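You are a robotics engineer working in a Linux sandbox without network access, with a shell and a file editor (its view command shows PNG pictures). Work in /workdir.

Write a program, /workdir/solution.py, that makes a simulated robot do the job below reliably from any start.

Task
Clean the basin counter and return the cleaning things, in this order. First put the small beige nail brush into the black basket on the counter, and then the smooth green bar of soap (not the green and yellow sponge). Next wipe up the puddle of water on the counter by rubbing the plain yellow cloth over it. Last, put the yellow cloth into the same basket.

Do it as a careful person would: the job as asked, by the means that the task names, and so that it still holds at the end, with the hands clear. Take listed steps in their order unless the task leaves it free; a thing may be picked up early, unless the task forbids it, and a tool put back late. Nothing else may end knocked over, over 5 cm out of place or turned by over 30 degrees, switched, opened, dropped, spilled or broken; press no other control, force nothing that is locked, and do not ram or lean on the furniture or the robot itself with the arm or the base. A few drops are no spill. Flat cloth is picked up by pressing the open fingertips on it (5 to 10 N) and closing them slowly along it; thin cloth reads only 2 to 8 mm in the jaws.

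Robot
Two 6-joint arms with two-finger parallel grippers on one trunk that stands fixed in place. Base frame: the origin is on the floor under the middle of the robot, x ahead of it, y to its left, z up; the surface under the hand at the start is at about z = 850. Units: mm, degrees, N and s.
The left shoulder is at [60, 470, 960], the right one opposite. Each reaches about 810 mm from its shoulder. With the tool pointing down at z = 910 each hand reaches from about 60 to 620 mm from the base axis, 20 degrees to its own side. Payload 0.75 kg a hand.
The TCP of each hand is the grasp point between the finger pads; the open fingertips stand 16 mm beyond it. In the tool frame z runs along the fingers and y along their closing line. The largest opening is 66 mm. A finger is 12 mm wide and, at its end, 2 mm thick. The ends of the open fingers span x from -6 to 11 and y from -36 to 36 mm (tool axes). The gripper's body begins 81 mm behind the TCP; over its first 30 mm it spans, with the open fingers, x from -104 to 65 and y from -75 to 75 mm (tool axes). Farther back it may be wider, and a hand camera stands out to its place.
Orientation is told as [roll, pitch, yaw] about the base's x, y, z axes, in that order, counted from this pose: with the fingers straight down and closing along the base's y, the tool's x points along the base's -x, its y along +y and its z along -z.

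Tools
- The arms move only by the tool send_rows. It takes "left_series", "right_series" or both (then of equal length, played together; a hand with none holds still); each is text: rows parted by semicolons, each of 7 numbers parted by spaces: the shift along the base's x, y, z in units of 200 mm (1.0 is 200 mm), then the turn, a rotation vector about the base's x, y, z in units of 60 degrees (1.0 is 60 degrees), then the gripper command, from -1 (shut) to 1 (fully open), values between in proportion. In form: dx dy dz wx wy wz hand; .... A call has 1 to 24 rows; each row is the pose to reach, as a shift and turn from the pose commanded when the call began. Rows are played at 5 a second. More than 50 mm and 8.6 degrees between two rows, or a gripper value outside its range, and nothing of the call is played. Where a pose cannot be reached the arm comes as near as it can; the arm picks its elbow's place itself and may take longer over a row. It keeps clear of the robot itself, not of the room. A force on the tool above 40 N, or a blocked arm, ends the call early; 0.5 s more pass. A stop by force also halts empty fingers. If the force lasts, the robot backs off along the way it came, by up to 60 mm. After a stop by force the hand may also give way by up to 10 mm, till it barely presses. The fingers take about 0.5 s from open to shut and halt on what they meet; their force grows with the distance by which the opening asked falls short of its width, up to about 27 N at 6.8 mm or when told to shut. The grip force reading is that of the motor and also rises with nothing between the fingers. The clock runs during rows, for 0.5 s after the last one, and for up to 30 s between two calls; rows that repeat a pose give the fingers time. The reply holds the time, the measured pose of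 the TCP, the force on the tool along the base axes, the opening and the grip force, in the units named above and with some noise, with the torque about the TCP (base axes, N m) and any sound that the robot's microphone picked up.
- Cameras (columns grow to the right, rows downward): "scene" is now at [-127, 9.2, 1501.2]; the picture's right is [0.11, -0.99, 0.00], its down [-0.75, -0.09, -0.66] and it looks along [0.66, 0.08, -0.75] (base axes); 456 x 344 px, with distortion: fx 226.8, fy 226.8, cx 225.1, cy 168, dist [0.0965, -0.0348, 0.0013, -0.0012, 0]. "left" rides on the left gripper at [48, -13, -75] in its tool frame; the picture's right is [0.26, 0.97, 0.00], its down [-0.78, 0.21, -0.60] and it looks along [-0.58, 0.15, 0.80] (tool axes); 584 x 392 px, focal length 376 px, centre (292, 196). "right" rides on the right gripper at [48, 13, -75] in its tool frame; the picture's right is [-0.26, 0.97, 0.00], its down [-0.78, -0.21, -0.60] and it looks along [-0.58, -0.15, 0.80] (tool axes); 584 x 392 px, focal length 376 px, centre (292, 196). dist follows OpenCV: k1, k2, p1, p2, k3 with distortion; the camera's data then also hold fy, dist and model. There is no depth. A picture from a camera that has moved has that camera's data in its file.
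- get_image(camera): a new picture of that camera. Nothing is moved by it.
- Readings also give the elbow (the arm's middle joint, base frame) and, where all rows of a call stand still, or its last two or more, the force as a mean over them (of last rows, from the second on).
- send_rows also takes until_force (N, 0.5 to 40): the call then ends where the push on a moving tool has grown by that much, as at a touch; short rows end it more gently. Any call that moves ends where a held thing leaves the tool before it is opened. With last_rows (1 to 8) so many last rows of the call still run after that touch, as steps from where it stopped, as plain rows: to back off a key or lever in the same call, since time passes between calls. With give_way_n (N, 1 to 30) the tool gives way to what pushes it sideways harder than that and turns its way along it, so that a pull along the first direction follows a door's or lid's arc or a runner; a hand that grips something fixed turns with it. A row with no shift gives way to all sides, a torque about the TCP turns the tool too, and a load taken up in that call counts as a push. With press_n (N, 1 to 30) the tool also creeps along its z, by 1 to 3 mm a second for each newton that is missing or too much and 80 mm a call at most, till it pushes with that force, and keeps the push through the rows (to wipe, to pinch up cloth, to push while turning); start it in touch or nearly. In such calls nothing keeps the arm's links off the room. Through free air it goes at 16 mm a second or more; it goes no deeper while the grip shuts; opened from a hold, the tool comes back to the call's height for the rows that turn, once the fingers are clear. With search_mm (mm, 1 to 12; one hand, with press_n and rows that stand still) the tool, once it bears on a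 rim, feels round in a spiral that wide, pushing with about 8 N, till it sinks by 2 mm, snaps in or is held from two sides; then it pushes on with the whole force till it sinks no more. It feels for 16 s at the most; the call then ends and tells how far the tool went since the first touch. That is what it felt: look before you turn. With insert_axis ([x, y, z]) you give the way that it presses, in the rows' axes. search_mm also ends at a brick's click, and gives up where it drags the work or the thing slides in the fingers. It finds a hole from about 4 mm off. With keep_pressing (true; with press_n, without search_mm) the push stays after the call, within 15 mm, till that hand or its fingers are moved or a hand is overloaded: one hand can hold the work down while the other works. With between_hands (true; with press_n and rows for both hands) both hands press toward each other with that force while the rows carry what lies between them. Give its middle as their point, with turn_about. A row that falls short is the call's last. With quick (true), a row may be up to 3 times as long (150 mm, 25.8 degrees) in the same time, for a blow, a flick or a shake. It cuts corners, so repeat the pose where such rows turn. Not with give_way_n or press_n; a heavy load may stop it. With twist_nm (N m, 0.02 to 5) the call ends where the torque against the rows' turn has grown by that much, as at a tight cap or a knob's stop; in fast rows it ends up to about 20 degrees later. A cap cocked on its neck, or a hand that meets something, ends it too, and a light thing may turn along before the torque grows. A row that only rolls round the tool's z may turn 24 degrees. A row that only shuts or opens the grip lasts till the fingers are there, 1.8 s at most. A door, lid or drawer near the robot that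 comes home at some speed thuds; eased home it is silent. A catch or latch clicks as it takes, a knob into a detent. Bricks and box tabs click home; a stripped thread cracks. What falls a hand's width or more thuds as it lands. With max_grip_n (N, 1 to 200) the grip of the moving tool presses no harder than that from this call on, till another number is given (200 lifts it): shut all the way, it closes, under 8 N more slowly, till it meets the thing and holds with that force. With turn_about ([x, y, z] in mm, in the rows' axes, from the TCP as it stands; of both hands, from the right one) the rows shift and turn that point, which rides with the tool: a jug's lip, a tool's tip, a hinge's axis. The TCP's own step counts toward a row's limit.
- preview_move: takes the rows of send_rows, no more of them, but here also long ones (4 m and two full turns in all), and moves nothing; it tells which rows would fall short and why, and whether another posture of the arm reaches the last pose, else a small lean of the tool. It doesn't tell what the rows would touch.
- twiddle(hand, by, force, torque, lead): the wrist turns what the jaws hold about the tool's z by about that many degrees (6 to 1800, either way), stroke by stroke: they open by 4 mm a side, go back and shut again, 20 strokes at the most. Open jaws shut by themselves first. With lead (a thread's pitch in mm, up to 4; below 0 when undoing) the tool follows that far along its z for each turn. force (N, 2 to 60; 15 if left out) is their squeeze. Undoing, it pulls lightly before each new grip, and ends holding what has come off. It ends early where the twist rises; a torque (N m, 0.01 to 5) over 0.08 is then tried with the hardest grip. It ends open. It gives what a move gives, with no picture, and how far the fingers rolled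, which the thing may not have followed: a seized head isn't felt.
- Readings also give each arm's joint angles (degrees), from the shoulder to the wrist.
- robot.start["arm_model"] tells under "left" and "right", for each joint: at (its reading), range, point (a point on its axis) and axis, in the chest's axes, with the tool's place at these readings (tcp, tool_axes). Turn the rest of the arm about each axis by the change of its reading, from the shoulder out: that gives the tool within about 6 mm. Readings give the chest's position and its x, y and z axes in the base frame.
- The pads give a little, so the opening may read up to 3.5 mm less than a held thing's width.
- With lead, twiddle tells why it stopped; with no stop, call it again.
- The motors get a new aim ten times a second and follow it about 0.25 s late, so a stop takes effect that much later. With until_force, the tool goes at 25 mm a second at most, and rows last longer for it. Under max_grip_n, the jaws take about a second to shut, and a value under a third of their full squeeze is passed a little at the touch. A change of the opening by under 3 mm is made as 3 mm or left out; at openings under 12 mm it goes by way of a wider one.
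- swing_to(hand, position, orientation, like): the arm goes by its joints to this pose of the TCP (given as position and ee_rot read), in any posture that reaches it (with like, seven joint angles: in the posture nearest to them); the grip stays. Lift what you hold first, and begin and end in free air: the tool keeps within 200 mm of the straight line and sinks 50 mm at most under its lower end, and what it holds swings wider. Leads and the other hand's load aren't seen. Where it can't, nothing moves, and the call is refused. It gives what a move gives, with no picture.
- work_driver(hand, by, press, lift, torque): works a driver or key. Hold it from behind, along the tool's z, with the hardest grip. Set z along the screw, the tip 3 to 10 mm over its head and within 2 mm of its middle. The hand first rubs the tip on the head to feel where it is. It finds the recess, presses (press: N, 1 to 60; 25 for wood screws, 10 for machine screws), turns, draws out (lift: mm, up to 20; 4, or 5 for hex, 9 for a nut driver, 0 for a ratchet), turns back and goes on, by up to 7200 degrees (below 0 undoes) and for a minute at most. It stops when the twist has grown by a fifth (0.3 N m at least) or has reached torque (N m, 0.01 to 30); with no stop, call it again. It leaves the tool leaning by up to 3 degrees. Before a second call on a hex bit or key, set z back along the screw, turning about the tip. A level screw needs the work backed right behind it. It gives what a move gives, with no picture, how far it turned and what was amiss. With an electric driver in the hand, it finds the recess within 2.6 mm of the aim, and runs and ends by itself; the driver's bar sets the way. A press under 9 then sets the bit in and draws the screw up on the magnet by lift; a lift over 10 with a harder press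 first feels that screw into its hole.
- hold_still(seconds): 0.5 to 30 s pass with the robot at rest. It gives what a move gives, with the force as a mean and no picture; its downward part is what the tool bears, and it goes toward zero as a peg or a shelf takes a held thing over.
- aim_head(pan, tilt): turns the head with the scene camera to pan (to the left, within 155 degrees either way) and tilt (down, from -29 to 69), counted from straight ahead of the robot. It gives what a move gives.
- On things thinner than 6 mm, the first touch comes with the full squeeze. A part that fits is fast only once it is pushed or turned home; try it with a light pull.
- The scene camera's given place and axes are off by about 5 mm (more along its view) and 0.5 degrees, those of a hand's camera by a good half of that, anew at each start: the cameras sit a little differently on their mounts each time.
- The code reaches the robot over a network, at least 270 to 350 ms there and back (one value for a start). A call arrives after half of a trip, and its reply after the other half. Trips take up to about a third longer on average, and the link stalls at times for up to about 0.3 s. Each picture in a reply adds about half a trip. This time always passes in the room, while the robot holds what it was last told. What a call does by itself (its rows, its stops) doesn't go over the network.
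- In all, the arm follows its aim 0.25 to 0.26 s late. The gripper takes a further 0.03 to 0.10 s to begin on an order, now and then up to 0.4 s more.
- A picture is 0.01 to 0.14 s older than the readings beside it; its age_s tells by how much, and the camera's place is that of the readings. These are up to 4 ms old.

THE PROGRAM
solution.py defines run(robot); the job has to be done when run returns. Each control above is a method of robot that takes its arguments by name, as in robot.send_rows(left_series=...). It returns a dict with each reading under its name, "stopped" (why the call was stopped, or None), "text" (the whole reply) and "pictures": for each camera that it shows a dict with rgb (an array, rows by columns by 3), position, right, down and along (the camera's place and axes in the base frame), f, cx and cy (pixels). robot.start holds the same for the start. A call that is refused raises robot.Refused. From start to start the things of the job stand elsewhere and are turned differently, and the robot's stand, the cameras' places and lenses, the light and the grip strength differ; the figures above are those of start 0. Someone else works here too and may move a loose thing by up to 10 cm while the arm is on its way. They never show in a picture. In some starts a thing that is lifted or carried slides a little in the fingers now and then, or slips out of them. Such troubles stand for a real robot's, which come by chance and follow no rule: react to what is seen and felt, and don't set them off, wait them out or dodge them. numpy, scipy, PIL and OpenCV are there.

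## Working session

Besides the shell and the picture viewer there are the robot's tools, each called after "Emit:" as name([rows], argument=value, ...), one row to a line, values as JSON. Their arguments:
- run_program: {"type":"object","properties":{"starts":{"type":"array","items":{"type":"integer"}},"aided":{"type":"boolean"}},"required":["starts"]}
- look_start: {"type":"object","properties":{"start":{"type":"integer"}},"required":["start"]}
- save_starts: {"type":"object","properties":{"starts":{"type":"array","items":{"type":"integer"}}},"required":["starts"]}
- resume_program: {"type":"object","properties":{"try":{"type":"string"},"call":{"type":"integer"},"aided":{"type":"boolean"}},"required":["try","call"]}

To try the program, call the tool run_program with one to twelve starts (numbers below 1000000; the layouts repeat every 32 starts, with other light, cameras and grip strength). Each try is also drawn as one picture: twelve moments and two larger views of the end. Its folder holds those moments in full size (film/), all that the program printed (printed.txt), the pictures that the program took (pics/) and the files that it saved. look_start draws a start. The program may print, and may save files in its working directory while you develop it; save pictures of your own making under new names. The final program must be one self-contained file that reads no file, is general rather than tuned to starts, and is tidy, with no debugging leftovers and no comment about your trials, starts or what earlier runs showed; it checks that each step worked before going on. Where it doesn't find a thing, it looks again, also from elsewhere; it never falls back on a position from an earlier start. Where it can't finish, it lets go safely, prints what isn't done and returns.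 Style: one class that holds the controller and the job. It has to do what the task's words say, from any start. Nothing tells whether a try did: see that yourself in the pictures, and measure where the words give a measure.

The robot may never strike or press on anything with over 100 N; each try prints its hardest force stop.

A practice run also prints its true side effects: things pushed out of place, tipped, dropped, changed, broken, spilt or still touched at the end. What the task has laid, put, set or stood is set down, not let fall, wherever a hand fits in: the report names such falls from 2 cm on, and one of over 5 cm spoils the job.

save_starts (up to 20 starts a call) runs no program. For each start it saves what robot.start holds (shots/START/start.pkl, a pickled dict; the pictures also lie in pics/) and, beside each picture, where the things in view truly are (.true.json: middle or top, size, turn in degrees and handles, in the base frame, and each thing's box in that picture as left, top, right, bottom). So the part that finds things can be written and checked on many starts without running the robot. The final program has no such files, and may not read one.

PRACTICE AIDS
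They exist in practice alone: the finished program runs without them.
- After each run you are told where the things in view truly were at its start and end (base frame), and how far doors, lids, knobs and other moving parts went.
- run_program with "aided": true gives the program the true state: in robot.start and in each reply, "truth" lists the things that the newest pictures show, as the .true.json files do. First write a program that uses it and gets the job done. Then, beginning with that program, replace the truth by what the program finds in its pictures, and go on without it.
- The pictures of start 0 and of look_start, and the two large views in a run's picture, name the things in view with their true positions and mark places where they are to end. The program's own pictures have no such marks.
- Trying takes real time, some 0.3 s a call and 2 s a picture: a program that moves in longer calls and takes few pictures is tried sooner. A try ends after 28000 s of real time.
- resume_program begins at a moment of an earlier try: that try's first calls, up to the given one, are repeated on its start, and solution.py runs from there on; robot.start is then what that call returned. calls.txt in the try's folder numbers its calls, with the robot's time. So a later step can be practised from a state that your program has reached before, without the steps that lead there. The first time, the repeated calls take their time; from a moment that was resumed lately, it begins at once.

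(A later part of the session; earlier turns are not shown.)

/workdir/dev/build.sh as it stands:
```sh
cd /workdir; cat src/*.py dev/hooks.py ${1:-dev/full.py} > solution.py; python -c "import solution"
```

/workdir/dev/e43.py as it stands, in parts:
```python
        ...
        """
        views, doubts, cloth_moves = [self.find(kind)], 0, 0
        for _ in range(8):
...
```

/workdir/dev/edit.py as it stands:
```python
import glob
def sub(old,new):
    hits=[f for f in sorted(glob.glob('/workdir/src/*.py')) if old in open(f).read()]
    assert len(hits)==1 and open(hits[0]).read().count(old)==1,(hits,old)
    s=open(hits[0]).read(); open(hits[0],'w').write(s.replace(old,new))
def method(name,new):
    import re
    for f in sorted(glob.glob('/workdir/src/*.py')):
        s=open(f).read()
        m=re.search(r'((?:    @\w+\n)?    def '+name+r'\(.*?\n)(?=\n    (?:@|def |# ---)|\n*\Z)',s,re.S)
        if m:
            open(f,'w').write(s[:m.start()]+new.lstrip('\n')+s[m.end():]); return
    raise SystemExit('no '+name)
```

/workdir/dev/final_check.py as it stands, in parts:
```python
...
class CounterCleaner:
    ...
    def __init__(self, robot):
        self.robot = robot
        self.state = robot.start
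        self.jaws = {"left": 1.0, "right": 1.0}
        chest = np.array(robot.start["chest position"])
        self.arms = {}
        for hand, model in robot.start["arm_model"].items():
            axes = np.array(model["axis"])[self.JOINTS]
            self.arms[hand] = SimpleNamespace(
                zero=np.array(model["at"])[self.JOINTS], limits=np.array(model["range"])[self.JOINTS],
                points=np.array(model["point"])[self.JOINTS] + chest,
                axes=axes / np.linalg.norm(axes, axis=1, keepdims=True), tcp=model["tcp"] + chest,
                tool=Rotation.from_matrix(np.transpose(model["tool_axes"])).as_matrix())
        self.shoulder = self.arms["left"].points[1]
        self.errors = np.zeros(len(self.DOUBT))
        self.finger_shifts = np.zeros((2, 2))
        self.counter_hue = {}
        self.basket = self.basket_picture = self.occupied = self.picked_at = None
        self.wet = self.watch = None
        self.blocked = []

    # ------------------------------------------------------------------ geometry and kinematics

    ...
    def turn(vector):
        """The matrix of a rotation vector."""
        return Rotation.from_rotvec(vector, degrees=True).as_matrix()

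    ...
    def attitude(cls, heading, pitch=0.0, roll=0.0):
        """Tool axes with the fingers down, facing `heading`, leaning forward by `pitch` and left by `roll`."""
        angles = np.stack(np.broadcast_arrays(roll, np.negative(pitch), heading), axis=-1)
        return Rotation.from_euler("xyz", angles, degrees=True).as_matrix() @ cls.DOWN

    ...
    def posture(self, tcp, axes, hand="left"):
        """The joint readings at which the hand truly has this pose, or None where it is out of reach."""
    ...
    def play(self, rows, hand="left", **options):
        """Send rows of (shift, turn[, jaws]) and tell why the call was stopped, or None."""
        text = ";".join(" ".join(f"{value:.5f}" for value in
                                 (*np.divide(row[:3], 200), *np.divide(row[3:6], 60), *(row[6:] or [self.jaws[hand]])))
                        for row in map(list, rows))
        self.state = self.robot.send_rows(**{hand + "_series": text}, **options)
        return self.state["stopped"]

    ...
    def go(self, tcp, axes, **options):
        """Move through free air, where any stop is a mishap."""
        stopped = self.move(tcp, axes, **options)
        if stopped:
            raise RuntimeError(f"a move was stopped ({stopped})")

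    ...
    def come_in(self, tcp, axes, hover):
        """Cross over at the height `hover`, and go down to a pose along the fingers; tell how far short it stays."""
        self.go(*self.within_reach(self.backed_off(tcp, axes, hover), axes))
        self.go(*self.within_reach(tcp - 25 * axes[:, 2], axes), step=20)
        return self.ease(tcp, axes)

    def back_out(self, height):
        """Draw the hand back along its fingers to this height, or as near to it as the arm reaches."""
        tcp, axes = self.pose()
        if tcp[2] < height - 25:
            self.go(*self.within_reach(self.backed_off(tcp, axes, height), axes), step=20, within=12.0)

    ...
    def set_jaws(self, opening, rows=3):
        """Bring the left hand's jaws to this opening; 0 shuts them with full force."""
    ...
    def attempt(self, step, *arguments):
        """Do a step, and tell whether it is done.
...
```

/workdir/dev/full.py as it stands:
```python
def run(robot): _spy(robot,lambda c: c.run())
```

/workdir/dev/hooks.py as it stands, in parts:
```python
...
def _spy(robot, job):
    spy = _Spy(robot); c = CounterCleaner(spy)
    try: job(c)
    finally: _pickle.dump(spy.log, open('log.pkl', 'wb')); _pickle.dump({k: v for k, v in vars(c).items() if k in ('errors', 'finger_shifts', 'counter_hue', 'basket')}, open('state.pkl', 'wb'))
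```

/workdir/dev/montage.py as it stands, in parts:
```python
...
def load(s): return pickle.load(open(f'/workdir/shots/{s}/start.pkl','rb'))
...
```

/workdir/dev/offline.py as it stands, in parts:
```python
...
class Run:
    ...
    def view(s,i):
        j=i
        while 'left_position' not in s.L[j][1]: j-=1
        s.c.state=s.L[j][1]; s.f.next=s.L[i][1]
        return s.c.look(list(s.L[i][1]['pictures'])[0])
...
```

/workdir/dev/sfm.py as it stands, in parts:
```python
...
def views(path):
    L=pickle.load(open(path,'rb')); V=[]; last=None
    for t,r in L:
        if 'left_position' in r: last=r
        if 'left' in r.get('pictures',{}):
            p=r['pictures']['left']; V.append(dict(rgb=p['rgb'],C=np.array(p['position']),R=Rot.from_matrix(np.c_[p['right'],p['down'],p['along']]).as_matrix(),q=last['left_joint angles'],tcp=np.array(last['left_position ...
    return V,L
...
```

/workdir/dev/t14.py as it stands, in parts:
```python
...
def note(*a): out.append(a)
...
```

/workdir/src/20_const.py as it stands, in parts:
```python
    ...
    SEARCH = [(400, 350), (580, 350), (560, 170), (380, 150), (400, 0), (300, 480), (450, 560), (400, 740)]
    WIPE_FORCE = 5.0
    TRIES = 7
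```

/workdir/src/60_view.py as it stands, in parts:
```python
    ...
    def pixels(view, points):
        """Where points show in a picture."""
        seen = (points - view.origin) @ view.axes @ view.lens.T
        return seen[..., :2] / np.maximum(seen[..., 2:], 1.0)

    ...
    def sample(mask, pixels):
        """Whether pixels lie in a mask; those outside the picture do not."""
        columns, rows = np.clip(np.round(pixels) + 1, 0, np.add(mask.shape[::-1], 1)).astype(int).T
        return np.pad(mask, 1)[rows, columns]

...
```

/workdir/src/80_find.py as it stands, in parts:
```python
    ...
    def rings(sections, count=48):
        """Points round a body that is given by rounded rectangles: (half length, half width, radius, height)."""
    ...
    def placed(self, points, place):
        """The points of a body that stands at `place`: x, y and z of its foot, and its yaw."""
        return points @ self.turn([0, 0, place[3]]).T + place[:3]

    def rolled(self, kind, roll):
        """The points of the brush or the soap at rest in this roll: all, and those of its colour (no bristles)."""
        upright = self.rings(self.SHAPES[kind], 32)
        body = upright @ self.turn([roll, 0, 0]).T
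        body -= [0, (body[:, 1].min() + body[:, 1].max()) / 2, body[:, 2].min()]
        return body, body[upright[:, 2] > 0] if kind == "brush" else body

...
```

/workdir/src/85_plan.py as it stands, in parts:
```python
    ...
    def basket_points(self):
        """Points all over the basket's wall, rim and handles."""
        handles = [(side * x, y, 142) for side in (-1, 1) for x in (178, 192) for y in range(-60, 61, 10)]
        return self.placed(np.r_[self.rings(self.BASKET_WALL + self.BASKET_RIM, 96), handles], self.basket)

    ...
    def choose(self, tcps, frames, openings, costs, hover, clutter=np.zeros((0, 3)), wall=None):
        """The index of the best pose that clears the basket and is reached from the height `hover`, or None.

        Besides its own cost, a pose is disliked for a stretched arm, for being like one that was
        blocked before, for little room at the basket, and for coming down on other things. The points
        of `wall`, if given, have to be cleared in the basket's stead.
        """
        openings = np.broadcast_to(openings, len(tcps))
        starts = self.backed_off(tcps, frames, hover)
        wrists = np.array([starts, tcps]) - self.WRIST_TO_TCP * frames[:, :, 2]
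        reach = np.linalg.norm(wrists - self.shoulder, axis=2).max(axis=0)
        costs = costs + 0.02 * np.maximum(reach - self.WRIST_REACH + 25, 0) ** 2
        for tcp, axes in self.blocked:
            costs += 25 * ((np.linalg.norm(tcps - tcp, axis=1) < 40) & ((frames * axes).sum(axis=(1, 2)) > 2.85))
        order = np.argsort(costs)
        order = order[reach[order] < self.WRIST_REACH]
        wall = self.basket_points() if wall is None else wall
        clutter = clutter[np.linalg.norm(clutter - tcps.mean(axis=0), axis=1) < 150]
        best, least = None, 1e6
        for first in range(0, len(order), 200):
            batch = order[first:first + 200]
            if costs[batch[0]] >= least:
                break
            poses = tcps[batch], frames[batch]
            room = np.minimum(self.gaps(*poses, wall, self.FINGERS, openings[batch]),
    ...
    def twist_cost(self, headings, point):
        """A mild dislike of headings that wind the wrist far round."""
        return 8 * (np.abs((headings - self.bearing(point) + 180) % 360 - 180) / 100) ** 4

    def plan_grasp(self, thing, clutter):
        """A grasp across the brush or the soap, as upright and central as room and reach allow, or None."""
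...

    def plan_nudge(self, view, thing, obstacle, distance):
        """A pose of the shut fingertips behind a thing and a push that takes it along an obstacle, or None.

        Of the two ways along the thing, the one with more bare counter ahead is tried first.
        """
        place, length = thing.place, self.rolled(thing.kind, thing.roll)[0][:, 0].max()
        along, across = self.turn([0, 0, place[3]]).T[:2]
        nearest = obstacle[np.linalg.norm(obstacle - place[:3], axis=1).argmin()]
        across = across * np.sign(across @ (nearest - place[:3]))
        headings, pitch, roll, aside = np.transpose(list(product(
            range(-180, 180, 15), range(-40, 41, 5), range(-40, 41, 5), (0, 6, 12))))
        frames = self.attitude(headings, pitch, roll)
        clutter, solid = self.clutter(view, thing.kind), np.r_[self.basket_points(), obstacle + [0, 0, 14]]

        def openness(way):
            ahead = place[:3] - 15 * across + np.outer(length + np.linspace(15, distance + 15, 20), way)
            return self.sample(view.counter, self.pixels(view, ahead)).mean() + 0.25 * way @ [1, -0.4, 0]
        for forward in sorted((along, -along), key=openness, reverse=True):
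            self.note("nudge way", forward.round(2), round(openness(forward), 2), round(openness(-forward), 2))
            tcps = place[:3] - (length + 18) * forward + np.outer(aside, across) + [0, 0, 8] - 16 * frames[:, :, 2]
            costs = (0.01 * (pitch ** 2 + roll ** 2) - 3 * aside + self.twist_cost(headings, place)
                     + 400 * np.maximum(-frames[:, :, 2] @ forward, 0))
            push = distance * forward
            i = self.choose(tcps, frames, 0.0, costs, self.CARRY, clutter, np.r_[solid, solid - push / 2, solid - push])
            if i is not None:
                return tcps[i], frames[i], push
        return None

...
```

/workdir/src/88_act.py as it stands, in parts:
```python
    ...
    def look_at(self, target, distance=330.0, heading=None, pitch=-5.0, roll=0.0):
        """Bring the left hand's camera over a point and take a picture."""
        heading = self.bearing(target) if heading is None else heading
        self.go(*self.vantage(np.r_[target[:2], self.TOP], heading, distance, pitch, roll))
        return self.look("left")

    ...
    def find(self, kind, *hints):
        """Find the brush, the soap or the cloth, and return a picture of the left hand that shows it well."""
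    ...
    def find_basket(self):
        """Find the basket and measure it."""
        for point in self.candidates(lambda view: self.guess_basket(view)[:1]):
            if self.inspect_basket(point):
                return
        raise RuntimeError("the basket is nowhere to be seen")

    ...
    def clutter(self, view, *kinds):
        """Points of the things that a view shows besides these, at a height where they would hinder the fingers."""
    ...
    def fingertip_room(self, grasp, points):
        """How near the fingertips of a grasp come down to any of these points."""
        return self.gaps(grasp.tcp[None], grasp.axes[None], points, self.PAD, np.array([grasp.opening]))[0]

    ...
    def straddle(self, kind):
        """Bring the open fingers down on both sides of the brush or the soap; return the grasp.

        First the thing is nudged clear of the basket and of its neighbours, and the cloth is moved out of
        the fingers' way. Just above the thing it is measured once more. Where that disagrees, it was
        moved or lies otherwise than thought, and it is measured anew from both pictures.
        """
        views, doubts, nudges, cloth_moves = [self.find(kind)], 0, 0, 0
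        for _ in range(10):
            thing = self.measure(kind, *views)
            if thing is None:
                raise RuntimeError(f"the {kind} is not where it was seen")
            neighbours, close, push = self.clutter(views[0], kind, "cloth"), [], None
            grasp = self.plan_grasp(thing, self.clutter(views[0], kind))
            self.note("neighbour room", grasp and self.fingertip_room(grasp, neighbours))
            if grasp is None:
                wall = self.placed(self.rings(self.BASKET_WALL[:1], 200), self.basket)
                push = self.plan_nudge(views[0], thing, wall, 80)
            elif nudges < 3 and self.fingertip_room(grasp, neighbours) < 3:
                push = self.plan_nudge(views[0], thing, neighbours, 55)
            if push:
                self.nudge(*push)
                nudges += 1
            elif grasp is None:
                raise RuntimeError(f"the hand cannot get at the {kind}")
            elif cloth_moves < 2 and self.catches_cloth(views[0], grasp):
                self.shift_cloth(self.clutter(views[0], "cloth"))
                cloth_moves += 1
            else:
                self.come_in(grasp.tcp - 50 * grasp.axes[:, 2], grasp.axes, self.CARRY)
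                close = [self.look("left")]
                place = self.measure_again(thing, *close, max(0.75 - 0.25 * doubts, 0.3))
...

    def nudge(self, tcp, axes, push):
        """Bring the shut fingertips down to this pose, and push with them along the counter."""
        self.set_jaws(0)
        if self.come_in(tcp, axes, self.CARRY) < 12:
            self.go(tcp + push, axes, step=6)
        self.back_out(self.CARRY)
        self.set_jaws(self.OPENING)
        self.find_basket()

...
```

Emit:
run_program(starts=[130,121,118], aided=true)

```text
start 130: the program ran to its end; ended at 577 s after 256 calls; force stops 0; side effects: jug was pushed out of place; sponge was pushed out of place; picture: runs/037_start130/film.png
truly, at the start (base frame, mm): nail brush middle [397.0, 395.0, 867.0], turned -96.0 degrees; cleaning basket top [396.0, 630.0, 854.0], turned -168.0 degrees; bar of soap middle [526.0, 235.0, 865.0], turned -90.0 degrees; yellow duster middle [367.0, 267.0, 865.0], its own corners [[311.0, 262.0, 851.0], [378.0, 271.0, 851.0], [495.0, 247.0, 852.0], [341.0, 362.0, 851.0]], 41% lying open; cleaning basket middle [396.0, 630.0, 923.0], turned -168.0 degrees; sponge middle [530.0, 370.0, 866.0]
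truly, at the end (base frame, mm): nail brush middle [335.0, 607.0, 872.0], turned 14.0 degrees; cleaning basket top [396.0, 634.0, 854.0], turned -167.0 degrees; bar of soap middle [428.0, 611.0, 869.0], turned 104.0 degrees; yellow duster middle [367.0, 267.0, 865.0], its own corners [[311.0, 261.0, 851.0], [378.0, 271.0, 851.0], [495.0, 247.0, 852.0], [342.0, 365.0, 851.0]], 41% lying open; cleaning basket middle [396.0, 634.0, 923.0], turned -167.0 degrees; checked cloth middle [530.0, 650.0, 870.0], its own corners [[489.0, 541.0, 872.0], [451.0, 745.0, 855.0], [491.0, 734.0, 858.0], [507.0, 539.0, 901.0]], 44% lying open
truly, parts that move: top left drawer slides from 0 (shut) to 420 (open) mm: 0 at the start, 0 to 0 on the way, 0 at the end; fan switch turns from 8 (shut) to -8 (open) degrees: 8 at the start, 8 to 8 on the way, 8 at the end; mirror light switch turns from 8 (shut) to -8 (open) degrees: -8 at the start, -8 to -8 on the way, -8 at the end; room light switch turns from 8 (shut) to -8 (open) degrees: -8 at the start, -8 to -8 on the way, -8 at the end; washer water valve turns from 0 (shut) to 90 (open) degrees: -0 at the start, -0 to -0 on the way, -0 at the end
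staged brush True done True
staged soap True done True

start 121: the program ran to its end; ended at 784 s after 351 calls; force stops 7, the hardest at 44 N; side effects: dirty cloth was laid on the spill, not wiped over it; picture: runs/037_start121/film.png
truly, at the start (base frame, mm): nail brush middle [324.0, 413.0, 867.0], turned -80.0 degrees; cleaning basket top [438.0, 676.0, 854.0], turned 88.0 degrees; bar of soap middle [627.0, 250.0, 865.0], turned -80.0 degrees; yellow duster middle [367.0, 268.0, 865.0], its own corners [[311.0, 261.0, 851.0], [378.0, 270.0, 851.0], [495.0, 247.0, 852.0], [342.0, 368.0, 852.0]], 42% lying open; cleaning basket middle [438.0, 676.0, 923.0], turned 88.0 degrees; sponge middle [530.0, 370.0, 866.0]; checked cloth middle [419.0, 543.0, 871.0], its own corners [[326.0, 616.0, 867.0], [531.0, 595.0, 855.0], [511.0, 559.0, 859.0], [316.0, 592.0, 905.0]], 44% lying open
truly, at the end (base frame, mm): nail brush middle [426.0, 725.0, 871.0], turned 1.0 degrees; cleaning basket top [441.0, 679.0, 854.0], turned 91.0 degrees; bar of soap middle [449.0, 661.0, 869.0], turned -95.0 degrees; yellow duster middle [366.0, 269.0, 865.0], its own corners [[311.0, 261.0, 851.0], [378.0, 270.0, 851.0], [493.0, 244.0, 851.0], [343.0, 369.0, 852.0]], 43% lying open; cleaning basket middle [441.0, 679.0, 923.0], turned 91.0 degrees; checked cloth middle [430.0, 545.0, 869.0], its own corners [[332.0, 614.0, 866.0], [538.0, 602.0, 855.0], [520.0, 565.0, 856.0], [325.0, 588.0, 900.0]], 42% lying open; sponge middle [530.0, 370.0, 866.0]
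truly, parts that move: top left drawer slides from 0 (shut) to 420 (open) mm: 0 at the start, 0 to 0 on the way, 0 at the end; fan switch turns from 8 (shut) to -8 (open) degrees: 8 at the start, 8 to 8 on the way, 8 at the end; mirror light switch turns from 8 (shut) to -8 (open) degrees: -8 at the start, -8 to -8 on the way, -8 at the end; room light switch turns from 8 (shut) to -8 (open) degrees: -8 at the start, -8 to -8 on the way, -8 at the end; basin tap turns from 0 (shut) to 90 (open) degrees: 0 at the start, 0 to 0 on the way, 0 at the end; washer water valve turns from 0 (shut) to 90 (open) degrees: -0 at the start, -0 to -0 on the way, -0 at the end
Mishap: a move was stopped (stopped in row 12 (left hand): the force on the tool passed its limit at 43 N (the readings are from after the stop); the commanded pose is now the measured one).
Mishap: a move was stopped (stopped in row 2 (left hand): the force on the tool passed its limit at 42 N (the readings are from after the stop); the commanded pose is now the measured one).
Mishap: a move was stopped (stopped in row 11 (left hand): the force on the tool passed its limit at 42 N (the readings are from after the stop); the commanded pose is now the measured one).
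Mishap: a move was stopped (stopped in row 12 (left hand): the force on the tool passed its limit at 43 N (the readings are from after the stop); the commanded pose is now the measured one).
Mishap: a move was stopped (stopped in row 11 (left hand): the force on the tool passed its limit at 41 N (the readings are from after the stop); the commanded pose is now the measured one).
Mishap: a move was stopped (stopped in row 10 (left hand): the force on the tool passed its limit at 40 N (the readings are from after the stop); the commanded pose is now the measured one).
Mishap: a move was stopped (stopped in row 5 (left hand): the force on the tool passed its limit at 44 N (the readings are from after the stop); the commanded pose is now the measured one).
staged brush False done True
staged soap True done True

start 118: the program ran to its end; ended at 870 s after 371 calls; force stops 0; side effects: none; picture: runs/037_start118/film.png
truly, at the start (base frame, mm): nail brush middle [375.0, 427.0, 867.0], turned 14.0 degrees; bar of soap middle [522.0, 232.0, 865.0], turned -95.0 degrees; yellow duster middle [367.0, 270.0, 865.0], its own corners [[312.0, 261.0, 851.0], [379.0, 271.0, 851.0], [496.0, 248.0, 852.0], [338.0, 370.0, 851.0]], 43% lying open; cleaning basket middle [449.0, 692.0, 923.0], turned -21.0 degrees; sponge middle [530.0, 370.0, 866.0]
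truly, at the end (base frame, mm): nail brush middle [493.0, 677.0, 871.0], turned 171.0 degrees; bar of soap middle [675.0, 600.0, 865.0], turned 22.0 degrees; yellow duster middle [367.0, 270.0, 865.0], its own corners [[312.0, 261.0, 851.0], [379.0, 271.0, 851.0], [496.0, 248.0, 852.0], [338.0, 370.0, 851.0]], 43% lying open; cleaning basket middle [463.0, 716.0, 923.0], turned -19.0 degrees; sponge middle [533.0, 329.0, 866.0]; red bath mug middle [814.0, 349.0, 908.0], turned 150.0 degrees; glass spray middle [820.0, 530.0, 985.0], turned -70.0 degrees; mirror light switch middle [935.0, 350.0, 1106.0], turned to -8.0 degrees (shut 8.0, open -8.0); room light switch middle [935.0, 393.0, 1106.0], turned to -8.0 degrees (shut 8.0, open -8.0); fan switch middle [935.0, 308.0, 1106.0], turned to 8.0 degrees (shut 8.0, open -8.0)
truly, parts that move: top left drawer slides from 0 (shut) to 420 (open) mm: 0 at the start, 0 to 0 on the way, 0 at the end; washer water valve turns from 0 (shut) to 90 (open) degrees: -0 at the start, -0 to -0 on the way, -0 at the end; fan switch turns from 8 (shut) to -8 (open) degrees: 8 at the start, 8 to 8 on the way, 8 at the end; mirror light switch turns from 8 (shut) to -8 (open) degrees: -8 at the start, -8 to -8 on the way, -8 at the end; room light switch turns from 8 (shut) to -8 (open) degrees: -8 at the start, -8 to -8 on the way, -8 at the end
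Mishap: a move was stopped (stopped in row 4 (left hand): the held thing left the tool; the commanded pose is now the measured one).
staged brush True done True
Mishap: the left hand cannot reach [694. 612. 868.].
Mishap: the left hand cannot reach [696. 612. 868.].
Mishap: the left hand cannot reach [698. 607. 869.].
Mishap: the left hand cannot reach [698. 607. 869.].
Mishap: the left hand cannot reach [698. 607. 869.].
Mishap: the left hand cannot reach [698. 607. 869.].
Mishap: the left hand cannot reach [696. 612. 868.].
staged soap True done False
```

```bash
cd /workdir; for s in 130 118 121; do echo "== $s"; grep -E '# [0-9]+ (STAGED|measure (soap|brush)|nudge way|MISHAP|shift)' runs/037_start$s/moves.txt | cut -c5-105 | sed 's/RuntimeError//' | awk 'NR<=26' ; done
```

```text
== 130
 35 measure brush ([392.6, 397.7, 850.0, 83.9], 0) 0.93 283 0
 71 STAGED brush [420. 511. 850.]
 74 measure brush ([431.8, 497.3, 850.0, 181.5], 0) 0.82 254 0
 105 measure soap ([522.7, 237.6, 850.0, 88.9], 0) 0.98 262 0
 139 STAGED soap [414. 504. 850.]
 142 measure soap ([411.1, 486.6, 850.0, 14.0], 0) 0.61 238 0
 142 nudge way [0.97 0.24 0.  ] 1.22 0.73
 159 measure soap ([467.8, 515.9, 850.0, 15.2], 0) 0.54 244 0
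 159 nudge way [0.96 0.26 0.  ] 1.21 0.69
 175 measure soap ([539.6, 527.2, 850.0, 23.0], 0) 0.45 248 0
 175 nudge way [0.92 0.39 0.  ] 1.19 0.71
 192 measure soap ([589.1, 565.9, 850.0, 26.2], 0) 0.6 242 0
 192 nudge way [0.9  0.44 0.  ] 1.18 0.67
 209 measure soap ([645.2, 590.3, 850.0, 24.7], 0) 0.95 261 0
 209 nudge way [0.91 0.42 0.  ] 1.14 0.61
 226 measure soap ([698.8, 618.5, 850.0, 26.5], 0) 1.0 252 0
== 118
 35 measure brush ([385.7, 432.3, 850.0, 13.9], 0) 1.0 279 0
 47 measure brush ([393.0, 493.0, 850.0, 13.0], 0) 1.0 274 1
 84 STAGED brush [421. 579. 850.]
 87 measure brush ([419.7, 562.5, 850.0, -26.0], 0) 0.99 261 0
 100 MISHAP ('a move was stopped (stopped in row 4 (left hand): the held thing left the t
 111 measure brush ([423.3, 568.7, 850.0, -49.9], 0) 0.98 294 0
 150 measure soap ([533.5, 238.1, 850.0, 85.2], 0) 0.98 266 0
 182 STAGED soap [380. 608. 850.]
 185 measure soap ([363.6, 602.3, 850.0, -15.7], 0) 0.7 244 0
 185 nudge way [ 0.96 -0.27 -0.  ] 1.27 0.73
 205 measure soap ([425.2, 590.8, 850.0, -16.8], 0) 0.63 238 0
 205 nudge way [ 0.96 -0.29 -0.  ] 1.27 0.73
 225 measure soap ([495.8, 569.8, 850.0, -20.1], 0) 0.67 233 0
 225 nudge way [ 0.94 -0.34 -0.  ] 1.27 0.73
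 243 measure soap ([566.6, 554.5, 850.0, -3.6], 0) 0.81 245 0
 243 nudge way [ 1.   -0.06 -0.  ] 1.26 0.59
 259 measure soap ([628.0, 576.8, 850.0, 10.2], 0) 0.81 257 0
 259 nudge way [0.98 0.18 0.  ] 1.23 0.57
 276 measure soap ([683.7, 606.4, 850.0, 21.6], 0) 1.0 265 0
 276 nudge way [0.93 0.37 0.  ] 1.1 0.7
 282 MISHAP ('the left hand cannot reach [694. 612. 868.]')
 291 measure soap ([685.6, 606.5, 850.0, 21.1], 0) 1.0 250 0
 291 nudge way [0.93 0.36 0.  ] 1.1 0.7
 297 MISHAP ('the left hand cannot reach [696. 612. 868.]')
 306 measure soap ([685.9, 606.4, 850.0, 21.3], 0) 1.0 252 0
 306 nudge way [0.93 0.36 0.  ] 0.7 0.65
== 121
 35 measure brush ([329.4, 410.2, 850.0, -80.3], 0) 0.94 291 0
 51 MISHAP ('a move was stopped (stopped in row 12 (left hand): the force on the tool pas
 66 measure brush ([329.5, 411.5, 850.0, -81.4], 0) 0.9 290 0
 83 MISHAP ('a move was stopped (stopped in row 2 (left hand): the force on the tool pass
 98 measure brush ([325.6, 411.3, 850.0, -79.3], 0) 0.94 290 0
 114 MISHAP ('a move was stopped (stopped in row 11 (left hand): the force on the tool pa
 130 measure brush ([328.0, 412.8, 850.0, -79.9], 0) 0.96 293 0
 146 MISHAP ('a move was stopped (stopped in row 12 (left hand): the force on the tool pa
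 161 measure brush ([329.5, 412.1, 850.0, -80.1], 0) 0.95 292 0
 177 MISHAP ('a move was stopped (stopped in row 11 (left hand): the force on the tool pa
 193 measure brush ([326.5, 413.2, 850.0, -83.6], 0) 0.92 293 0
 209 MISHAP ('a move was stopped (stopped in row 10 (left hand): the force on the tool pa
 224 measure brush ([326.1, 414.3, 850.0, -85.4], 0) 0.95 293 0
 241 MISHAP ('a move was stopped (stopped in row 5 (left hand): the force on the tool pas
 252 measure brush ([326.2, 413.2, 850.0, -85.1], 0) 0.95 288 0
 287 measure soap ([631.3, 245.2, 850.0, -80.5], 0) 0.99 258 0
 319 STAGED soap [426. 505. 850.]
 322 measure soap ([396.5, 485.1, 850.0, 17.4], 0) 0.71 243 0
```

View /workdir/runs/037_start130/film.png

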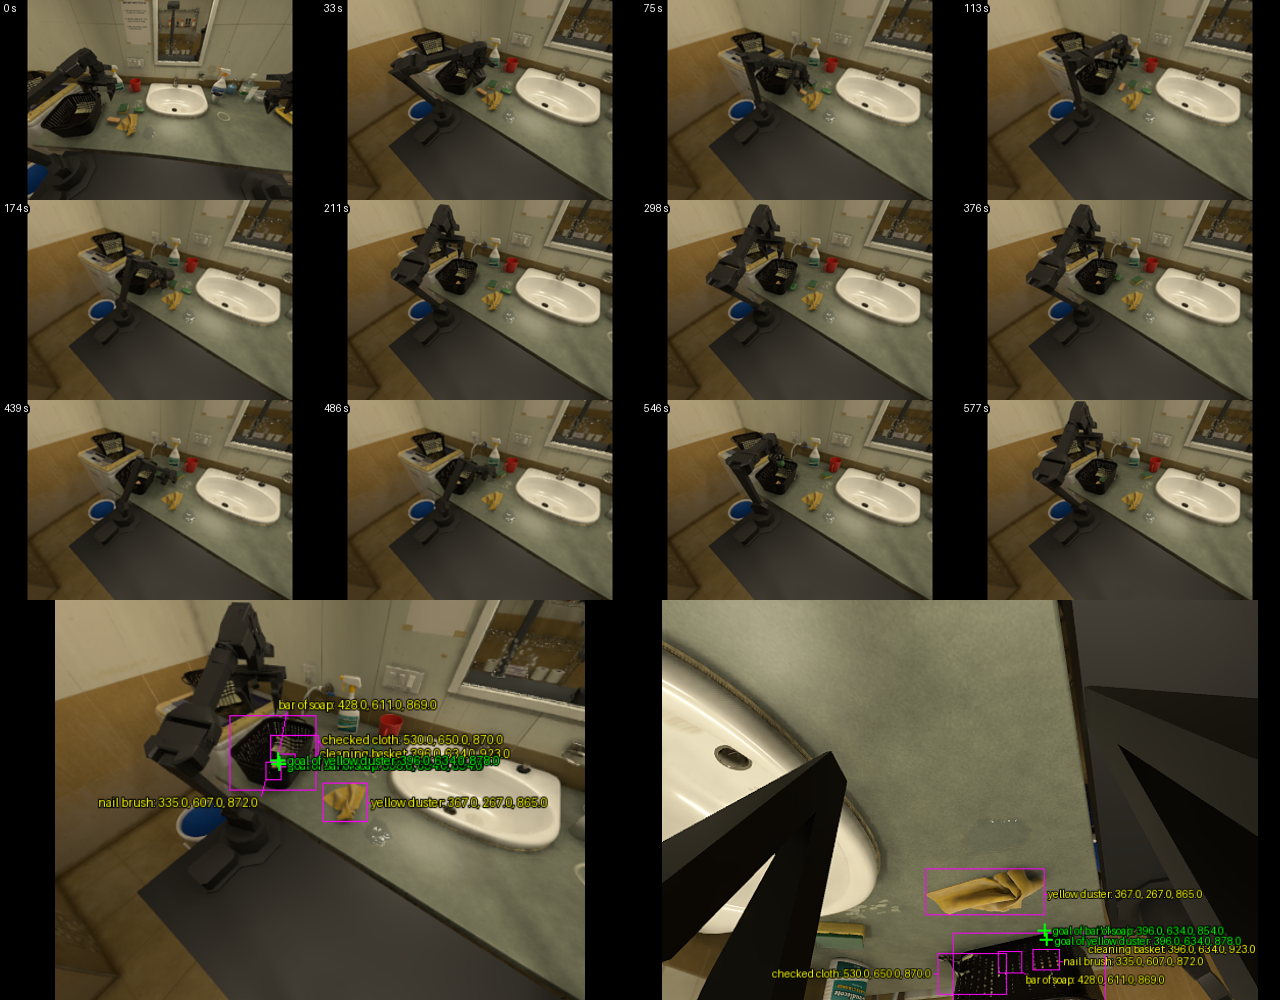

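```bash
cd /workdir; cp -r src old/src_037; cd dev; cat > e45.py <<'E'
from edit import *
method('plan_nudge','''
    def plan_drag(self, thing, obstacle, clutter):
        """A pose of the shut fingertips on a thing's top and the way that leads off an obstacle's points, or None."""
        body = self.placed(self.rolled(thing.kind, thing.roll)[1], thing.place)
        top = np.r_[body[body[:, 2] > body[:, 2].max() - 3, :2].mean(axis=0), body[:, 2].max()]
        offsets = (top - obstacle) * [1, 1, 0]
        distances = np.linalg.norm(offsets, axis=1)
        away = offsets[distances < distances.min() + 8].mean(axis=0)
        headings, pitch, roll = np.transpose(list(product(range(-180, 180, 15), range(-40, 41, 5), range(-40, 41, 5))))
        frames = self.attitude(headings, pitch, roll)
        tcps = top - 16 * frames[:, :, 2] + [0, 0, 4]
        costs = 0.01 * (pitch ** 2 + roll ** 2) + self.twist_cost(headings, top)
        i = self.choose(tcps, frames, 0.0, costs, self.CARRY, clutter)
        return None if i is None else (tcps[i], frames[i], away / np.linalg.norm(away))
''')
method('nudge','''
    def drag(self, tcp, axes, way):
        """Bring the shut fingertips down to this pose, press lightly, and draw what lies under them along this way."""
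        self.set_jaws(0)
        if self.come_in(tcp, axes, self.CARRY) < 12:
            travels = np.r_[np.zeros(8), np.linspace(0, self.DRAG, 14), self.DRAG, self.DRAG]
            self.play([[*(travel * way), 0, 0, 0] for travel in travels], press_n=3, insert_axis=[0, 0, -1])
        self.back_out(self.CARRY)
        self.set_jaws(self.OPENING)
        self.find_basket()
''')
sub('''    WIPE_FORCE = 5.0
''','''    DRAG = 45.0
    WIPE_FORCE = 5.0
''')
sub('''            neighbours, close, push = self.clutter(views[0], kind, "cloth"), [], None
            grasp = self.plan_grasp(thing, self.clutter(views[0], kind))
''','''            clutter, neighbours = self.clutter(views[0], kind), self.clutter(views[0], kind, "cloth")
            grasp, drag, close = self.plan_grasp(thing, clutter), None, []
''')
sub('''                push = self.plan_nudge(views[0], thing, wall, 80)
            elif nudges < 3 and self.fingertip_room(grasp, neighbours) < 3:
                push = self.plan_nudge(views[0], thing, neighbours, 55)
            if push:
                self.nudge(*push)
                nudges += 1
''','''                drag = self.plan_drag(thing, wall, clutter)
            elif drags < 3 and self.fingertip_room(grasp, neighbours) < 3:
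                drag = self.plan_drag(thing, neighbours, clutter)
            if drag:
                self.note("drag", drag[2].round(2))
                self.drag(*drag)
                drags += 1
''')
sub('views, doubts, nudges, cloth_moves','views, doubts, drags, cloth_moves')
sub('First the thing is nudged clear','First the thing is drawn clear')
E
python e45.py; cat > mkres.py <<'E'
import pickle,sys
d,kind=sys.argv[1:3]
st=pickle.load(open(f'/workdir/runs/{d}/state.pkl','rb'))
open('/workdir/dev/res.py','w').write(f'''
def run(robot):
    def job(c):
        c.errors=np.array({st['errors'].tolist()}); c.finger_shifts=np.array({st['finger_shifts'].tolist()})
        c.counter_hue={{k:np.array(v) for k,v in { {k:v.tolist() for k,v in st['counter_hue'].items()} }.items()}}
        c.wet=np.array([[380.,150,850]]); c.find_basket()
        print(c.attempt(c.put_away,"{kind}"))
        c.look_at((560,380))
    _spy(robot,job)
''')
E
python mkres.py 037_start130 soap; cd ..; sh dev/build.sh dev/res.py
```

```text
(no output)
```

Emit:
resume_program(try="037_start130", call=139)

```text
start 130: the program ran to its end; ended at 2999 s after 1057 calls; force stops 0; side effects: none; picture: runs/038_start130/film.png
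truly, at the start (base frame, mm): nail brush middle [397.0, 395.0, 867.0], turned -96.0 degrees; cleaning basket top [396.0, 630.0, 854.0], turned -168.0 degrees; bar of soap middle [526.0, 235.0, 865.0], turned -90.0 degrees; yellow duster middle [367.0, 267.0, 865.0], its own corners [[311.0, 262.0, 851.0], [378.0, 271.0, 851.0], [495.0, 247.0, 852.0], [341.0, 362.0, 851.0]], 41% lying open; cleaning basket middle [396.0, 630.0, 923.0], turned -168.0 degrees; sponge middle [530.0, 370.0, 866.0]
truly, at the end (base frame, mm): nail brush middle [332.0, 636.0, 872.0], turned 16.0 degrees; cleaning basket top [388.0, 667.0, 854.0], turned -168.0 degrees; bar of soap middle [422.0, 537.0, 865.0], turned 14.0 degrees; yellow duster middle [367.0, 267.0, 865.0], its own corners [[311.0, 261.0, 851.0], [378.0, 271.0, 851.0], [495.0, 247.0, 852.0], [342.0, 365.0, 851.0]], 41% lying open; cleaning basket middle [388.0, 667.0, 923.0], turned -168.0 degrees; sponge middle [530.0, 370.0, 866.0]; checked cloth middle [523.0, 679.0, 867.0], its own corners [[471.0, 572.0, 866.0], [446.0, 777.0, 855.0], [483.0, 764.0, 856.0], [496.0, 570.0, 894.0]], 45% lying open; red bath mug middle [814.0, 349.0, 908.0], turned 150.0 degrees; glass spray middle [820.0, 530.0, 985.0], turned -70.0 degrees; top left drawer middle [424.0, 553.0, 666.0], slid to 0.0 (shut 0.0, open 420.0)
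truly, parts that move: top left drawer slides from 0 (shut) to 420 (open) mm: 0 at the start, 0 to 0 on the way, 0 at the end; fan switch turns from 8 (shut) to -8 (open) degrees: 8 at the start, 8 to 8 on the way, 8 at the end; mirror light switch turns from 8 (shut) to -8 (open) degrees: -8 at the start, -8 to -8 on the way, -8 at the end; room light switch turns from 8 (shut) to -8 (open) degrees: -8 at the start, -8 to -8 on the way, -8 at the end
Mishap: the soap does not come to lie where it can be grasped.
Mishap: the soap does not come to lie where it can be grasped.
Mishap: the soap does not come to lie where it can be grasped.
Mishap: the soap does not come to lie where it can be grasped.
Mishap: the soap does not come to lie where it can be grasped.
Mishap: the soap does not come to lie where it can be grasped.
Mishap: the soap does not come to lie where it can be grasped.
False
```

```bash
cd /workdir; d=$(ls -d runs/* | tail -1); echo $d; grep -E '# [0-9]+ (measure (soap|brush)|drag|MISHAP|shift|chosen)|^[0-9]+ drag<' $d/moves.txt | cut -c1-150 | head -30
```

```text
runs/038_start130
   # 7 measure soap ([407.3, 492.2, 850.0, 15.5], 0) 0.59 241 0
   # 7 chosen False
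   # 7 chosen ([408.7, 481.5, 895.8], [15.0, -40.0, 75.0], 'room', [22.0], 'open', 0, 'reach', 523, 'cost', 20)
   # 7 drag [ 0.17 -0.99  0.  ]
14 drag<straddle l 328.9 [414.6, 438.0, 876.5] [14.8, -38.7, 73.3] F [-11.6, 5.2, 1.7] w 0.0 25.9 q3 106.5 {'press_n': 3, 'insert_axis': [0, 0, -1]}  
   # 22 measure soap ([405.9, 499.9, 850.0, 13.7], 0) 0.59 240 0
   # 22 chosen False
   # 22 chosen ([408.7, 489.1, 895.5], [20.0, -40.0, 75.0], 'room', [19.0], 'open', 0, 'reach', 547, 'cost', 23)
   # 22 drag [ 0.25 -0.97  0.  ]
28 drag<straddle l 365.9 [418.2, 446.8, 877.3] [18.9, -38.4, 73.7] F [-11.7, 5.7, 3.3] w 0.0 26.4 q3 102.9 {'press_n': 3, 'insert_axis': [0, 0, -1]}  
   # 36 measure soap ([411.4, 491.5, 850.0, 12.5], 0) 0.56 236 0
   # 36 chosen False
   # 36 chosen ([413.1, 481.9, 896.7], [15.0, -35.0, 75.0], 'room', [17.0], 'open', 0, 'reach', 518, 'cost', 20)
   # 36 drag [ 0.25 -0.97  0.  ]
42 drag<straddle l 402.2 [423.7, 438.9, 872.6] [13.7, -33.4, 73.7] F [-10.6, 4.6, 1.4] w 0.0 24.5 q3 105.2 {'press_n': 3, 'insert_axis': [0, 0, -1]}  
   # 50 measure soap ([411.5, 491.3, 850.0, 12.2], 0) 0.55 240 0
   # 50 chosen False
   # 50 chosen ([413.2, 481.7, 896.7], [15.0, -35.0, 75.0], 'room', [18.0], 'open', 0, 'reach', 518, 'cost', 19)
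   # 50 drag [ 0.26 -0.97  0.  ]
56 drag<straddle l 438.7 [424.3, 439.2, 872.7] [14.1, -33.5, 73.9] F [-10.7, 4.9, 2.2] w 0.0 26.0 q3 104.7 {'press_n': 3, 'insert_axis': [0, 0, -1]}  
   # 64 measure soap ([412.5, 492.1, 850.0, 11.5], 0) 0.57 241 0
   # 64 chosen False
   # 64 chosen ([414.2, 482.4, 896.7], [15.0, -35.0, 75.0], 'room', [18.0], 'open', 0, 'reach', 519, 'cost', 19)
   # 64 drag [ 0.22 -0.98  0.  ]
70 drag<straddle l 474.9 [422.8, 439.1, 873.5] [13.9, -33.6, 73.7] F [-10.4, 3.5, 3.3] w 0.0 25.8 q3 105.2 {'press_n': 3, 'insert_axis': [0, 0, -1]}  
   # 78 measure soap ([410.8, 492.2, 850.0, 13.1], 0) 0.53 242 0
   # 78 chosen False
   # 78 chosen ([412.5, 482.6, 896.7], [15.0, -35.0, 75.0], 'room', [17.0], 'open', 0, 'reach', 517, 'cost', 20)
   # 78 drag [ 0.25 -0.97  0.  ]
84 drag<straddle l 511.7 [422.1, 438.8, 872.7] [14.1, -33.5, 73.3] F [-9.5, 4.0, 1.8] w 0.0 26.0 q3 105.4 {'press_n': 3, 'insert_axis': [0, 0, -1]}  
```

```bash
cd /workdir; cp old/src_037/*.py src/; cd dev; cat > e46.py <<'E'
from edit import *
method('plan_nudge','''
    def plan_nudge(self, view, thing, obstacle):
        """A pose of the shut fingertips behind a thing, and shifts from it that push the thing off an obstacle.

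        The tips hook as far round its corner as there is room, and push the more aslant the farther they
        get. Of the two ways along the thing, the one with more bare counter is tried first. None if neither fits.
        """
        place, length = thing.place, self.rolled(thing.kind, thing.roll)[0][:, 0].max()
        along, across = self.turn([0, 0, place[3]]).T[:2]
        nearest = obstacle[np.linalg.norm(obstacle - place[:3], axis=1).argmin()]
        across = across * np.sign(across @ (nearest - place[:3]))
        headings, pitch, roll, hook = np.transpose(list(product(
            range(-180, 180, 15), range(-45, 46, 5), range(-45, 46, 5), range(0, 25, 4))))
        frames = self.attitude(headings, pitch, roll)
        solid = np.r_[self.basket_points(), self.clutter(view, thing.kind, "cloth") + [0, 0, 14]]

        def openness(way):
            ahead = place[:3] - 20 * across + np.outer(length + np.linspace(15, 70, 20), way)
            return self.sample(view.counter, self.pixels(view, ahead)).mean() + 0.25 * way @ [1, -0.4, 0]
        for forward in sorted((along, -along), key=openness, reverse=True):
            self.note("nudge way", forward.round(2), round(openness(forward), 2), round(openness(-forward), 2))
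            tcps = place[:3] - (length + 18) * forward + np.outer(hook, across) + [0, 0, 6] - 16 * frames[:, :, 2]
            costs = (0.01 * (pitch ** 2 + roll ** 2) - 4 * hook + self.twist_cost(headings, place)
                     + 400 * np.maximum(0.25 - frames[:, :, 2] @ forward, 0))
            swept = np.r_[solid, solid - 30 * forward, solid - 65 * forward + 10 * across]
            i = self.choose(tcps, frames, 0.0, costs, self.CARRY, self.clutter(view, thing.kind), swept)
            if i is not None:
                slant, first = np.radians(2.2 * hook[i]), (24 + hook[i] / 2) * forward
                self.note("nudge hook", hook[i])
                return tcps[i], frames[i], [first, first + 45 * (np.cos(slant) * forward - np.sin(slant) * across)]
        return None
''')
sub('''    def nudge(self, tcp, axes, push):
        """Bring the shut fingertips down to this pose, and push with them along the counter."""''','''    def nudge(self, tcp, axes, shifts):
        """Bring the shut fingertips down to this pose, and push along the counter to each of these shifts from it."""''')
sub('''            self.go(tcp + push, axes, step=6)
''','''            for shift in shifts:
                self.go(tcp + shift, axes, step=6)
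''')
sub('''            if grasp is None:
                wall = self.placed(self.rings(self.BASKET_WALL[:1], 200), self.basket)
                push = self.plan_nudge(views[0], thing, wall, 80)
            elif nudges < 3 and self.fingertip_room(grasp, neighbours) < 3:
                push = self.plan_nudge(views[0], thing, neighbours, 55)
            if push:
                self.nudge(*push)
                nudges += 1
''','''            if self.nudges_left and grasp is None:
                wall = self.placed(self.rings(self.BASKET_WALL[:1], 200), self.basket)
                push = self.plan_nudge(views[0], thing, wall)
            elif self.nudges_left and self.fingertip_room(grasp, neighbours) < 3:
                push = self.plan_nudge(views[0], thing, neighbours)
            if push:
                self.nudges_left -= 1
                self.nudge(*push)
''')
sub('views, doubts, nudges, cloth_moves = [self.find(kind)], 0, 0, 0','views, doubts, cloth_moves = [self.find(kind)], 0, 0')
sub('''        self.blocked = []
''','''        self.blocked = []
        self.nudges_left = 6
''')
E
python e46.py; sed -i 's/c.wet=np.array/c.TRIES=2; c.wet=np.array/' mkres.py; python mkres.py 037_start130 soap; cd ..; sh dev/build.sh dev/res.py; cat > dev/nud.sh <<'E'
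cd /workdir; d=${1:-$(ls -d runs/* | tail -1)}; echo $d; grep -E '# [0-9]+ (measure (soap|brush)|nudge|MISHAP|shift|chosen \(.*open., 0)' $d/moves.txt | cut -c5-140 | head -${2:-24}
E
```

```text
(no output)
```

Emit:
resume_program(try="037_start130", call=139)

```text
start 130: the program ran to its end; ended at 396 s after 33 calls; force stops 2, the hardest at 50 N; side effects: dirty cloth was laid on the spill, not wiped over it; picture: runs/039_start130/film.png
truly, at the start (base frame, mm): nail brush middle [397.0, 395.0, 867.0], turned -96.0 degrees; cleaning basket top [396.0, 630.0, 854.0], turned -168.0 degrees; bar of soap middle [526.0, 235.0, 865.0], turned -90.0 degrees; yellow duster middle [367.0, 267.0, 865.0], its own corners [[311.0, 262.0, 851.0], [378.0, 271.0, 851.0], [495.0, 247.0, 852.0], [341.0, 362.0, 851.0]], 41% lying open; cleaning basket middle [396.0, 630.0, 923.0], turned -168.0 degrees; sponge middle [530.0, 370.0, 866.0]
truly, at the end (base frame, mm): nail brush middle [339.0, 607.0, 872.0], turned 16.0 degrees; cleaning basket top [396.0, 633.0, 854.0], turned -168.0 degrees; bar of soap middle [459.0, 505.0, 865.0], turned 20.0 degrees; yellow duster middle [405.0, 304.0, 860.0], its own corners [[288.0, 306.0, 851.0], [418.0, 273.0, 851.0], [520.0, 232.0, 851.0], [435.0, 427.0, 851.0]], 60% lying open; cleaning basket middle [396.0, 633.0, 923.0], turned -168.0 degrees; sponge middle [530.0, 370.0, 866.0]; checked cloth middle [530.0, 648.0, 870.0], its own corners [[481.0, 541.0, 869.0], [451.0, 744.0, 855.0], [491.0, 733.0, 858.0], [507.0, 537.0, 903.0]], 44% lying open; red bath mug middle [814.0, 349.0, 908.0], turned 150.0 degrees; glass spray middle [820.0, 530.0, 985.0], turned -70.0 degrees; top left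 drawer middle [424.0, 553.0, 666.0], slid to 0.0 (shut 0.0, open 420.0)
truly, parts that move: top left drawer slides from 0 (shut) to 420 (open) mm: 0 at the start, 0 to 0 on the way, 0 at the end; fan switch turns from 8 (shut) to -8 (open) degrees: 8 at the start, 8 to 8 on the way, 8 at the end; mirror light switch turns from 8 (shut) to -8 (open) degrees: -8 at the start, -8 to -8 on the way, -8 at the end; room light switch turns from 8 (shut) to -8 (open) degrees: -8 at the start, -8 to -8 on the way, -8 at the end
Mishap: a move was stopped (stopped in row 5 (left hand): the force on the tool passed its limit at 50 N (the readings are from after the stop); the commanded pose is now the measured one).
Mishap: a move was stopped (stopped in row 10 (left hand): the force on the tool passed its limit at 40 N (the readings are from after the stop); the commanded pose is now the measured one).
False
```

```bash
sh /workdir/dev/nud.sh
```

```text
runs/039_start130
 7 measure soap ([407.1, 492.2, 850.0, 15.0], 0) 0.62 240 0
 7 nudge way [0.97 0.26 0.  ] 1.22 0.78
 7 chosen ([337.7, 469.4, 864.0], [45.0, 45.0, -75.0], 'room', [8.0], 'open', 0, 'reach', 428, 'cost', 58)
 7 nudge hook 4
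 11 MISHAP RuntimeError('a move was stopped (stopped in row 5 (left hand): the force on the tool passed its limit at 50 N (the readings 
 21 measure soap ([407.1, 492.1, 850.0, 15.3], 0) 0.59 243 0
 21 nudge way [0.96 0.26 0.  ] 1.21 0.79
 21 chosen ([344.6, 467.2, 865.8], [30.0, 45.0, -60.0], 'room', [9.0], 'open', 0, 'reach', 499, 'cost', 78)
 21 nudge hook 4
 29 MISHAP RuntimeError('a move was stopped (stopped in row 10 (left hand): the force on the tool passed its limit at 40 N (the readings
```

```bash
cd /workdir; cp old/src_037/*.py src/; cd dev; cat > e47.py <<'E'
from edit import *
sub('''        order = order[reach[order] < self.WRIST_REACH]
''','''        corners = np.array([corner for box in self.BODY for corner in product(*np.transpose(box))])
        lowest = tcps[:, 2] + (frames[:, 2] @ corners.T).min(axis=1)
        order = order[(reach[order] < self.WRIST_REACH) & (lowest[order] > self.TOP + 12)]
''')
sub('''        """The index of the best pose that clears the basket and is reached from the height `hover`, or None.
''','''        """The index of the best pose that clears basket and counter and is reached from the height `hover`, or None.
''')
sub('''        clutter, solid = self.clutter(view, thing.kind), np.r_[self.basket_points(), obstacle + [0, 0, 14]]
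''','''        clutter = self.clutter(view, thing.kind)
        solid = np.r_[self.basket_points(), self.clutter(view, thing.kind, "cloth") + [0, 0, 14]]
''')
sub('''            if i is not None:
                return tcps[i], frames[i], push
''','''            if i is not None and self.posture(tcps[i] + push, frames[i]) is not None:
                return tcps[i], frames[i], push
''')
sub('''            if grasp is None:
                wall = self.placed(self.rings(self.BASKET_WALL[:1], 200), self.basket)
                push = self.plan_nudge(views[0], thing, wall, 80)
            elif nudges < 3 and self.fingertip_room(grasp, neighbours) < 3:
                push = self.plan_nudge(views[0], thing, neighbours, 55)
            if push:
                self.nudge(*push)
                nudges += 1
''','''            if self.nudges_left and grasp is None:
                wall = self.placed(self.rings(self.BASKET_WALL[:1], 200), self.basket)
                push = self.plan_nudge(views[0], thing, wall, 80)
            elif self.nudges_left and self.fingertip_room(grasp, neighbours) < 3:
                push = self.plan_nudge(views[0], thing, neighbours, 55)
            if push:
                self.nudges_left -= 1
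                self.nudge(*push)
''')
sub('views, doubts, nudges, cloth_moves = [self.find(kind)], 0, 0, 0','views, doubts, cloth_moves = [self.find(kind)], 0, 0')
sub('''        self.blocked = []
''','''        self.blocked = []
        self.nudges_left = 7
''')
E
python e47.py; cat > t47.py <<'E'
import glob,re,numpy as np
from offline import CC
corners=np.array([c for b in CC.BODY for c in __import__('itertools').product(*np.transpose(b))])
from scipy.spatial.transform import Rotation as R
out=[]
for d in sorted(glob.glob('/workdir/runs/0[23][0-9]_*/moves.txt')):
    if int(d.split('/')[-2][:3]) not in (22,24,25,26,27,29,34,35,36): continue
    for m in re.finditer(r"chosen \(\[(.*?)\], \[(.*?)\], 'room', .*?'open', (\d+)",open(d).read()):
        p=np.array(eval(m[1])); e=eval(m[2]); F=R.from_euler('xyz',e,degrees=True).as_matrix()@CC.DOWN
        out.append((round(p[2]+(F[2]@corners.T).min()-850,1),d.split('/')[-2],e,m[3]))
out.sort(); print(len(out)); [print(o) for o in out[:8]]
E
python t47.py; python mkres.py 037_start130 soap; cd ..; sh dev/build.sh dev/res.py
```

```text
331
(np.float64(-13.5), '029_start50', (40.0, 40.0, -90.0), '0')
(np.float64(-13.5), '029_start50', (40.0, 40.0, -45.0), '0')
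(np.float64(-6.9), '029_start50', (30.0, 40.0, -60.0), '0')
(np.float64(-2.9), '029_start50', (30.0, 40.0, -90.0), '0')
(np.float64(-2.9), '029_start50', (30.0, 40.0, -90.0), '0')
(np.float64(-2.9), '029_start50', (30.0, 40.0, -90.0), '0')
(np.float64(-2.9), '029_start50', (30.0, 40.0, -75.0), '0')
(np.float64(-2.9), '029_start50', (30.0, 40.0, -60.0), '0')
```

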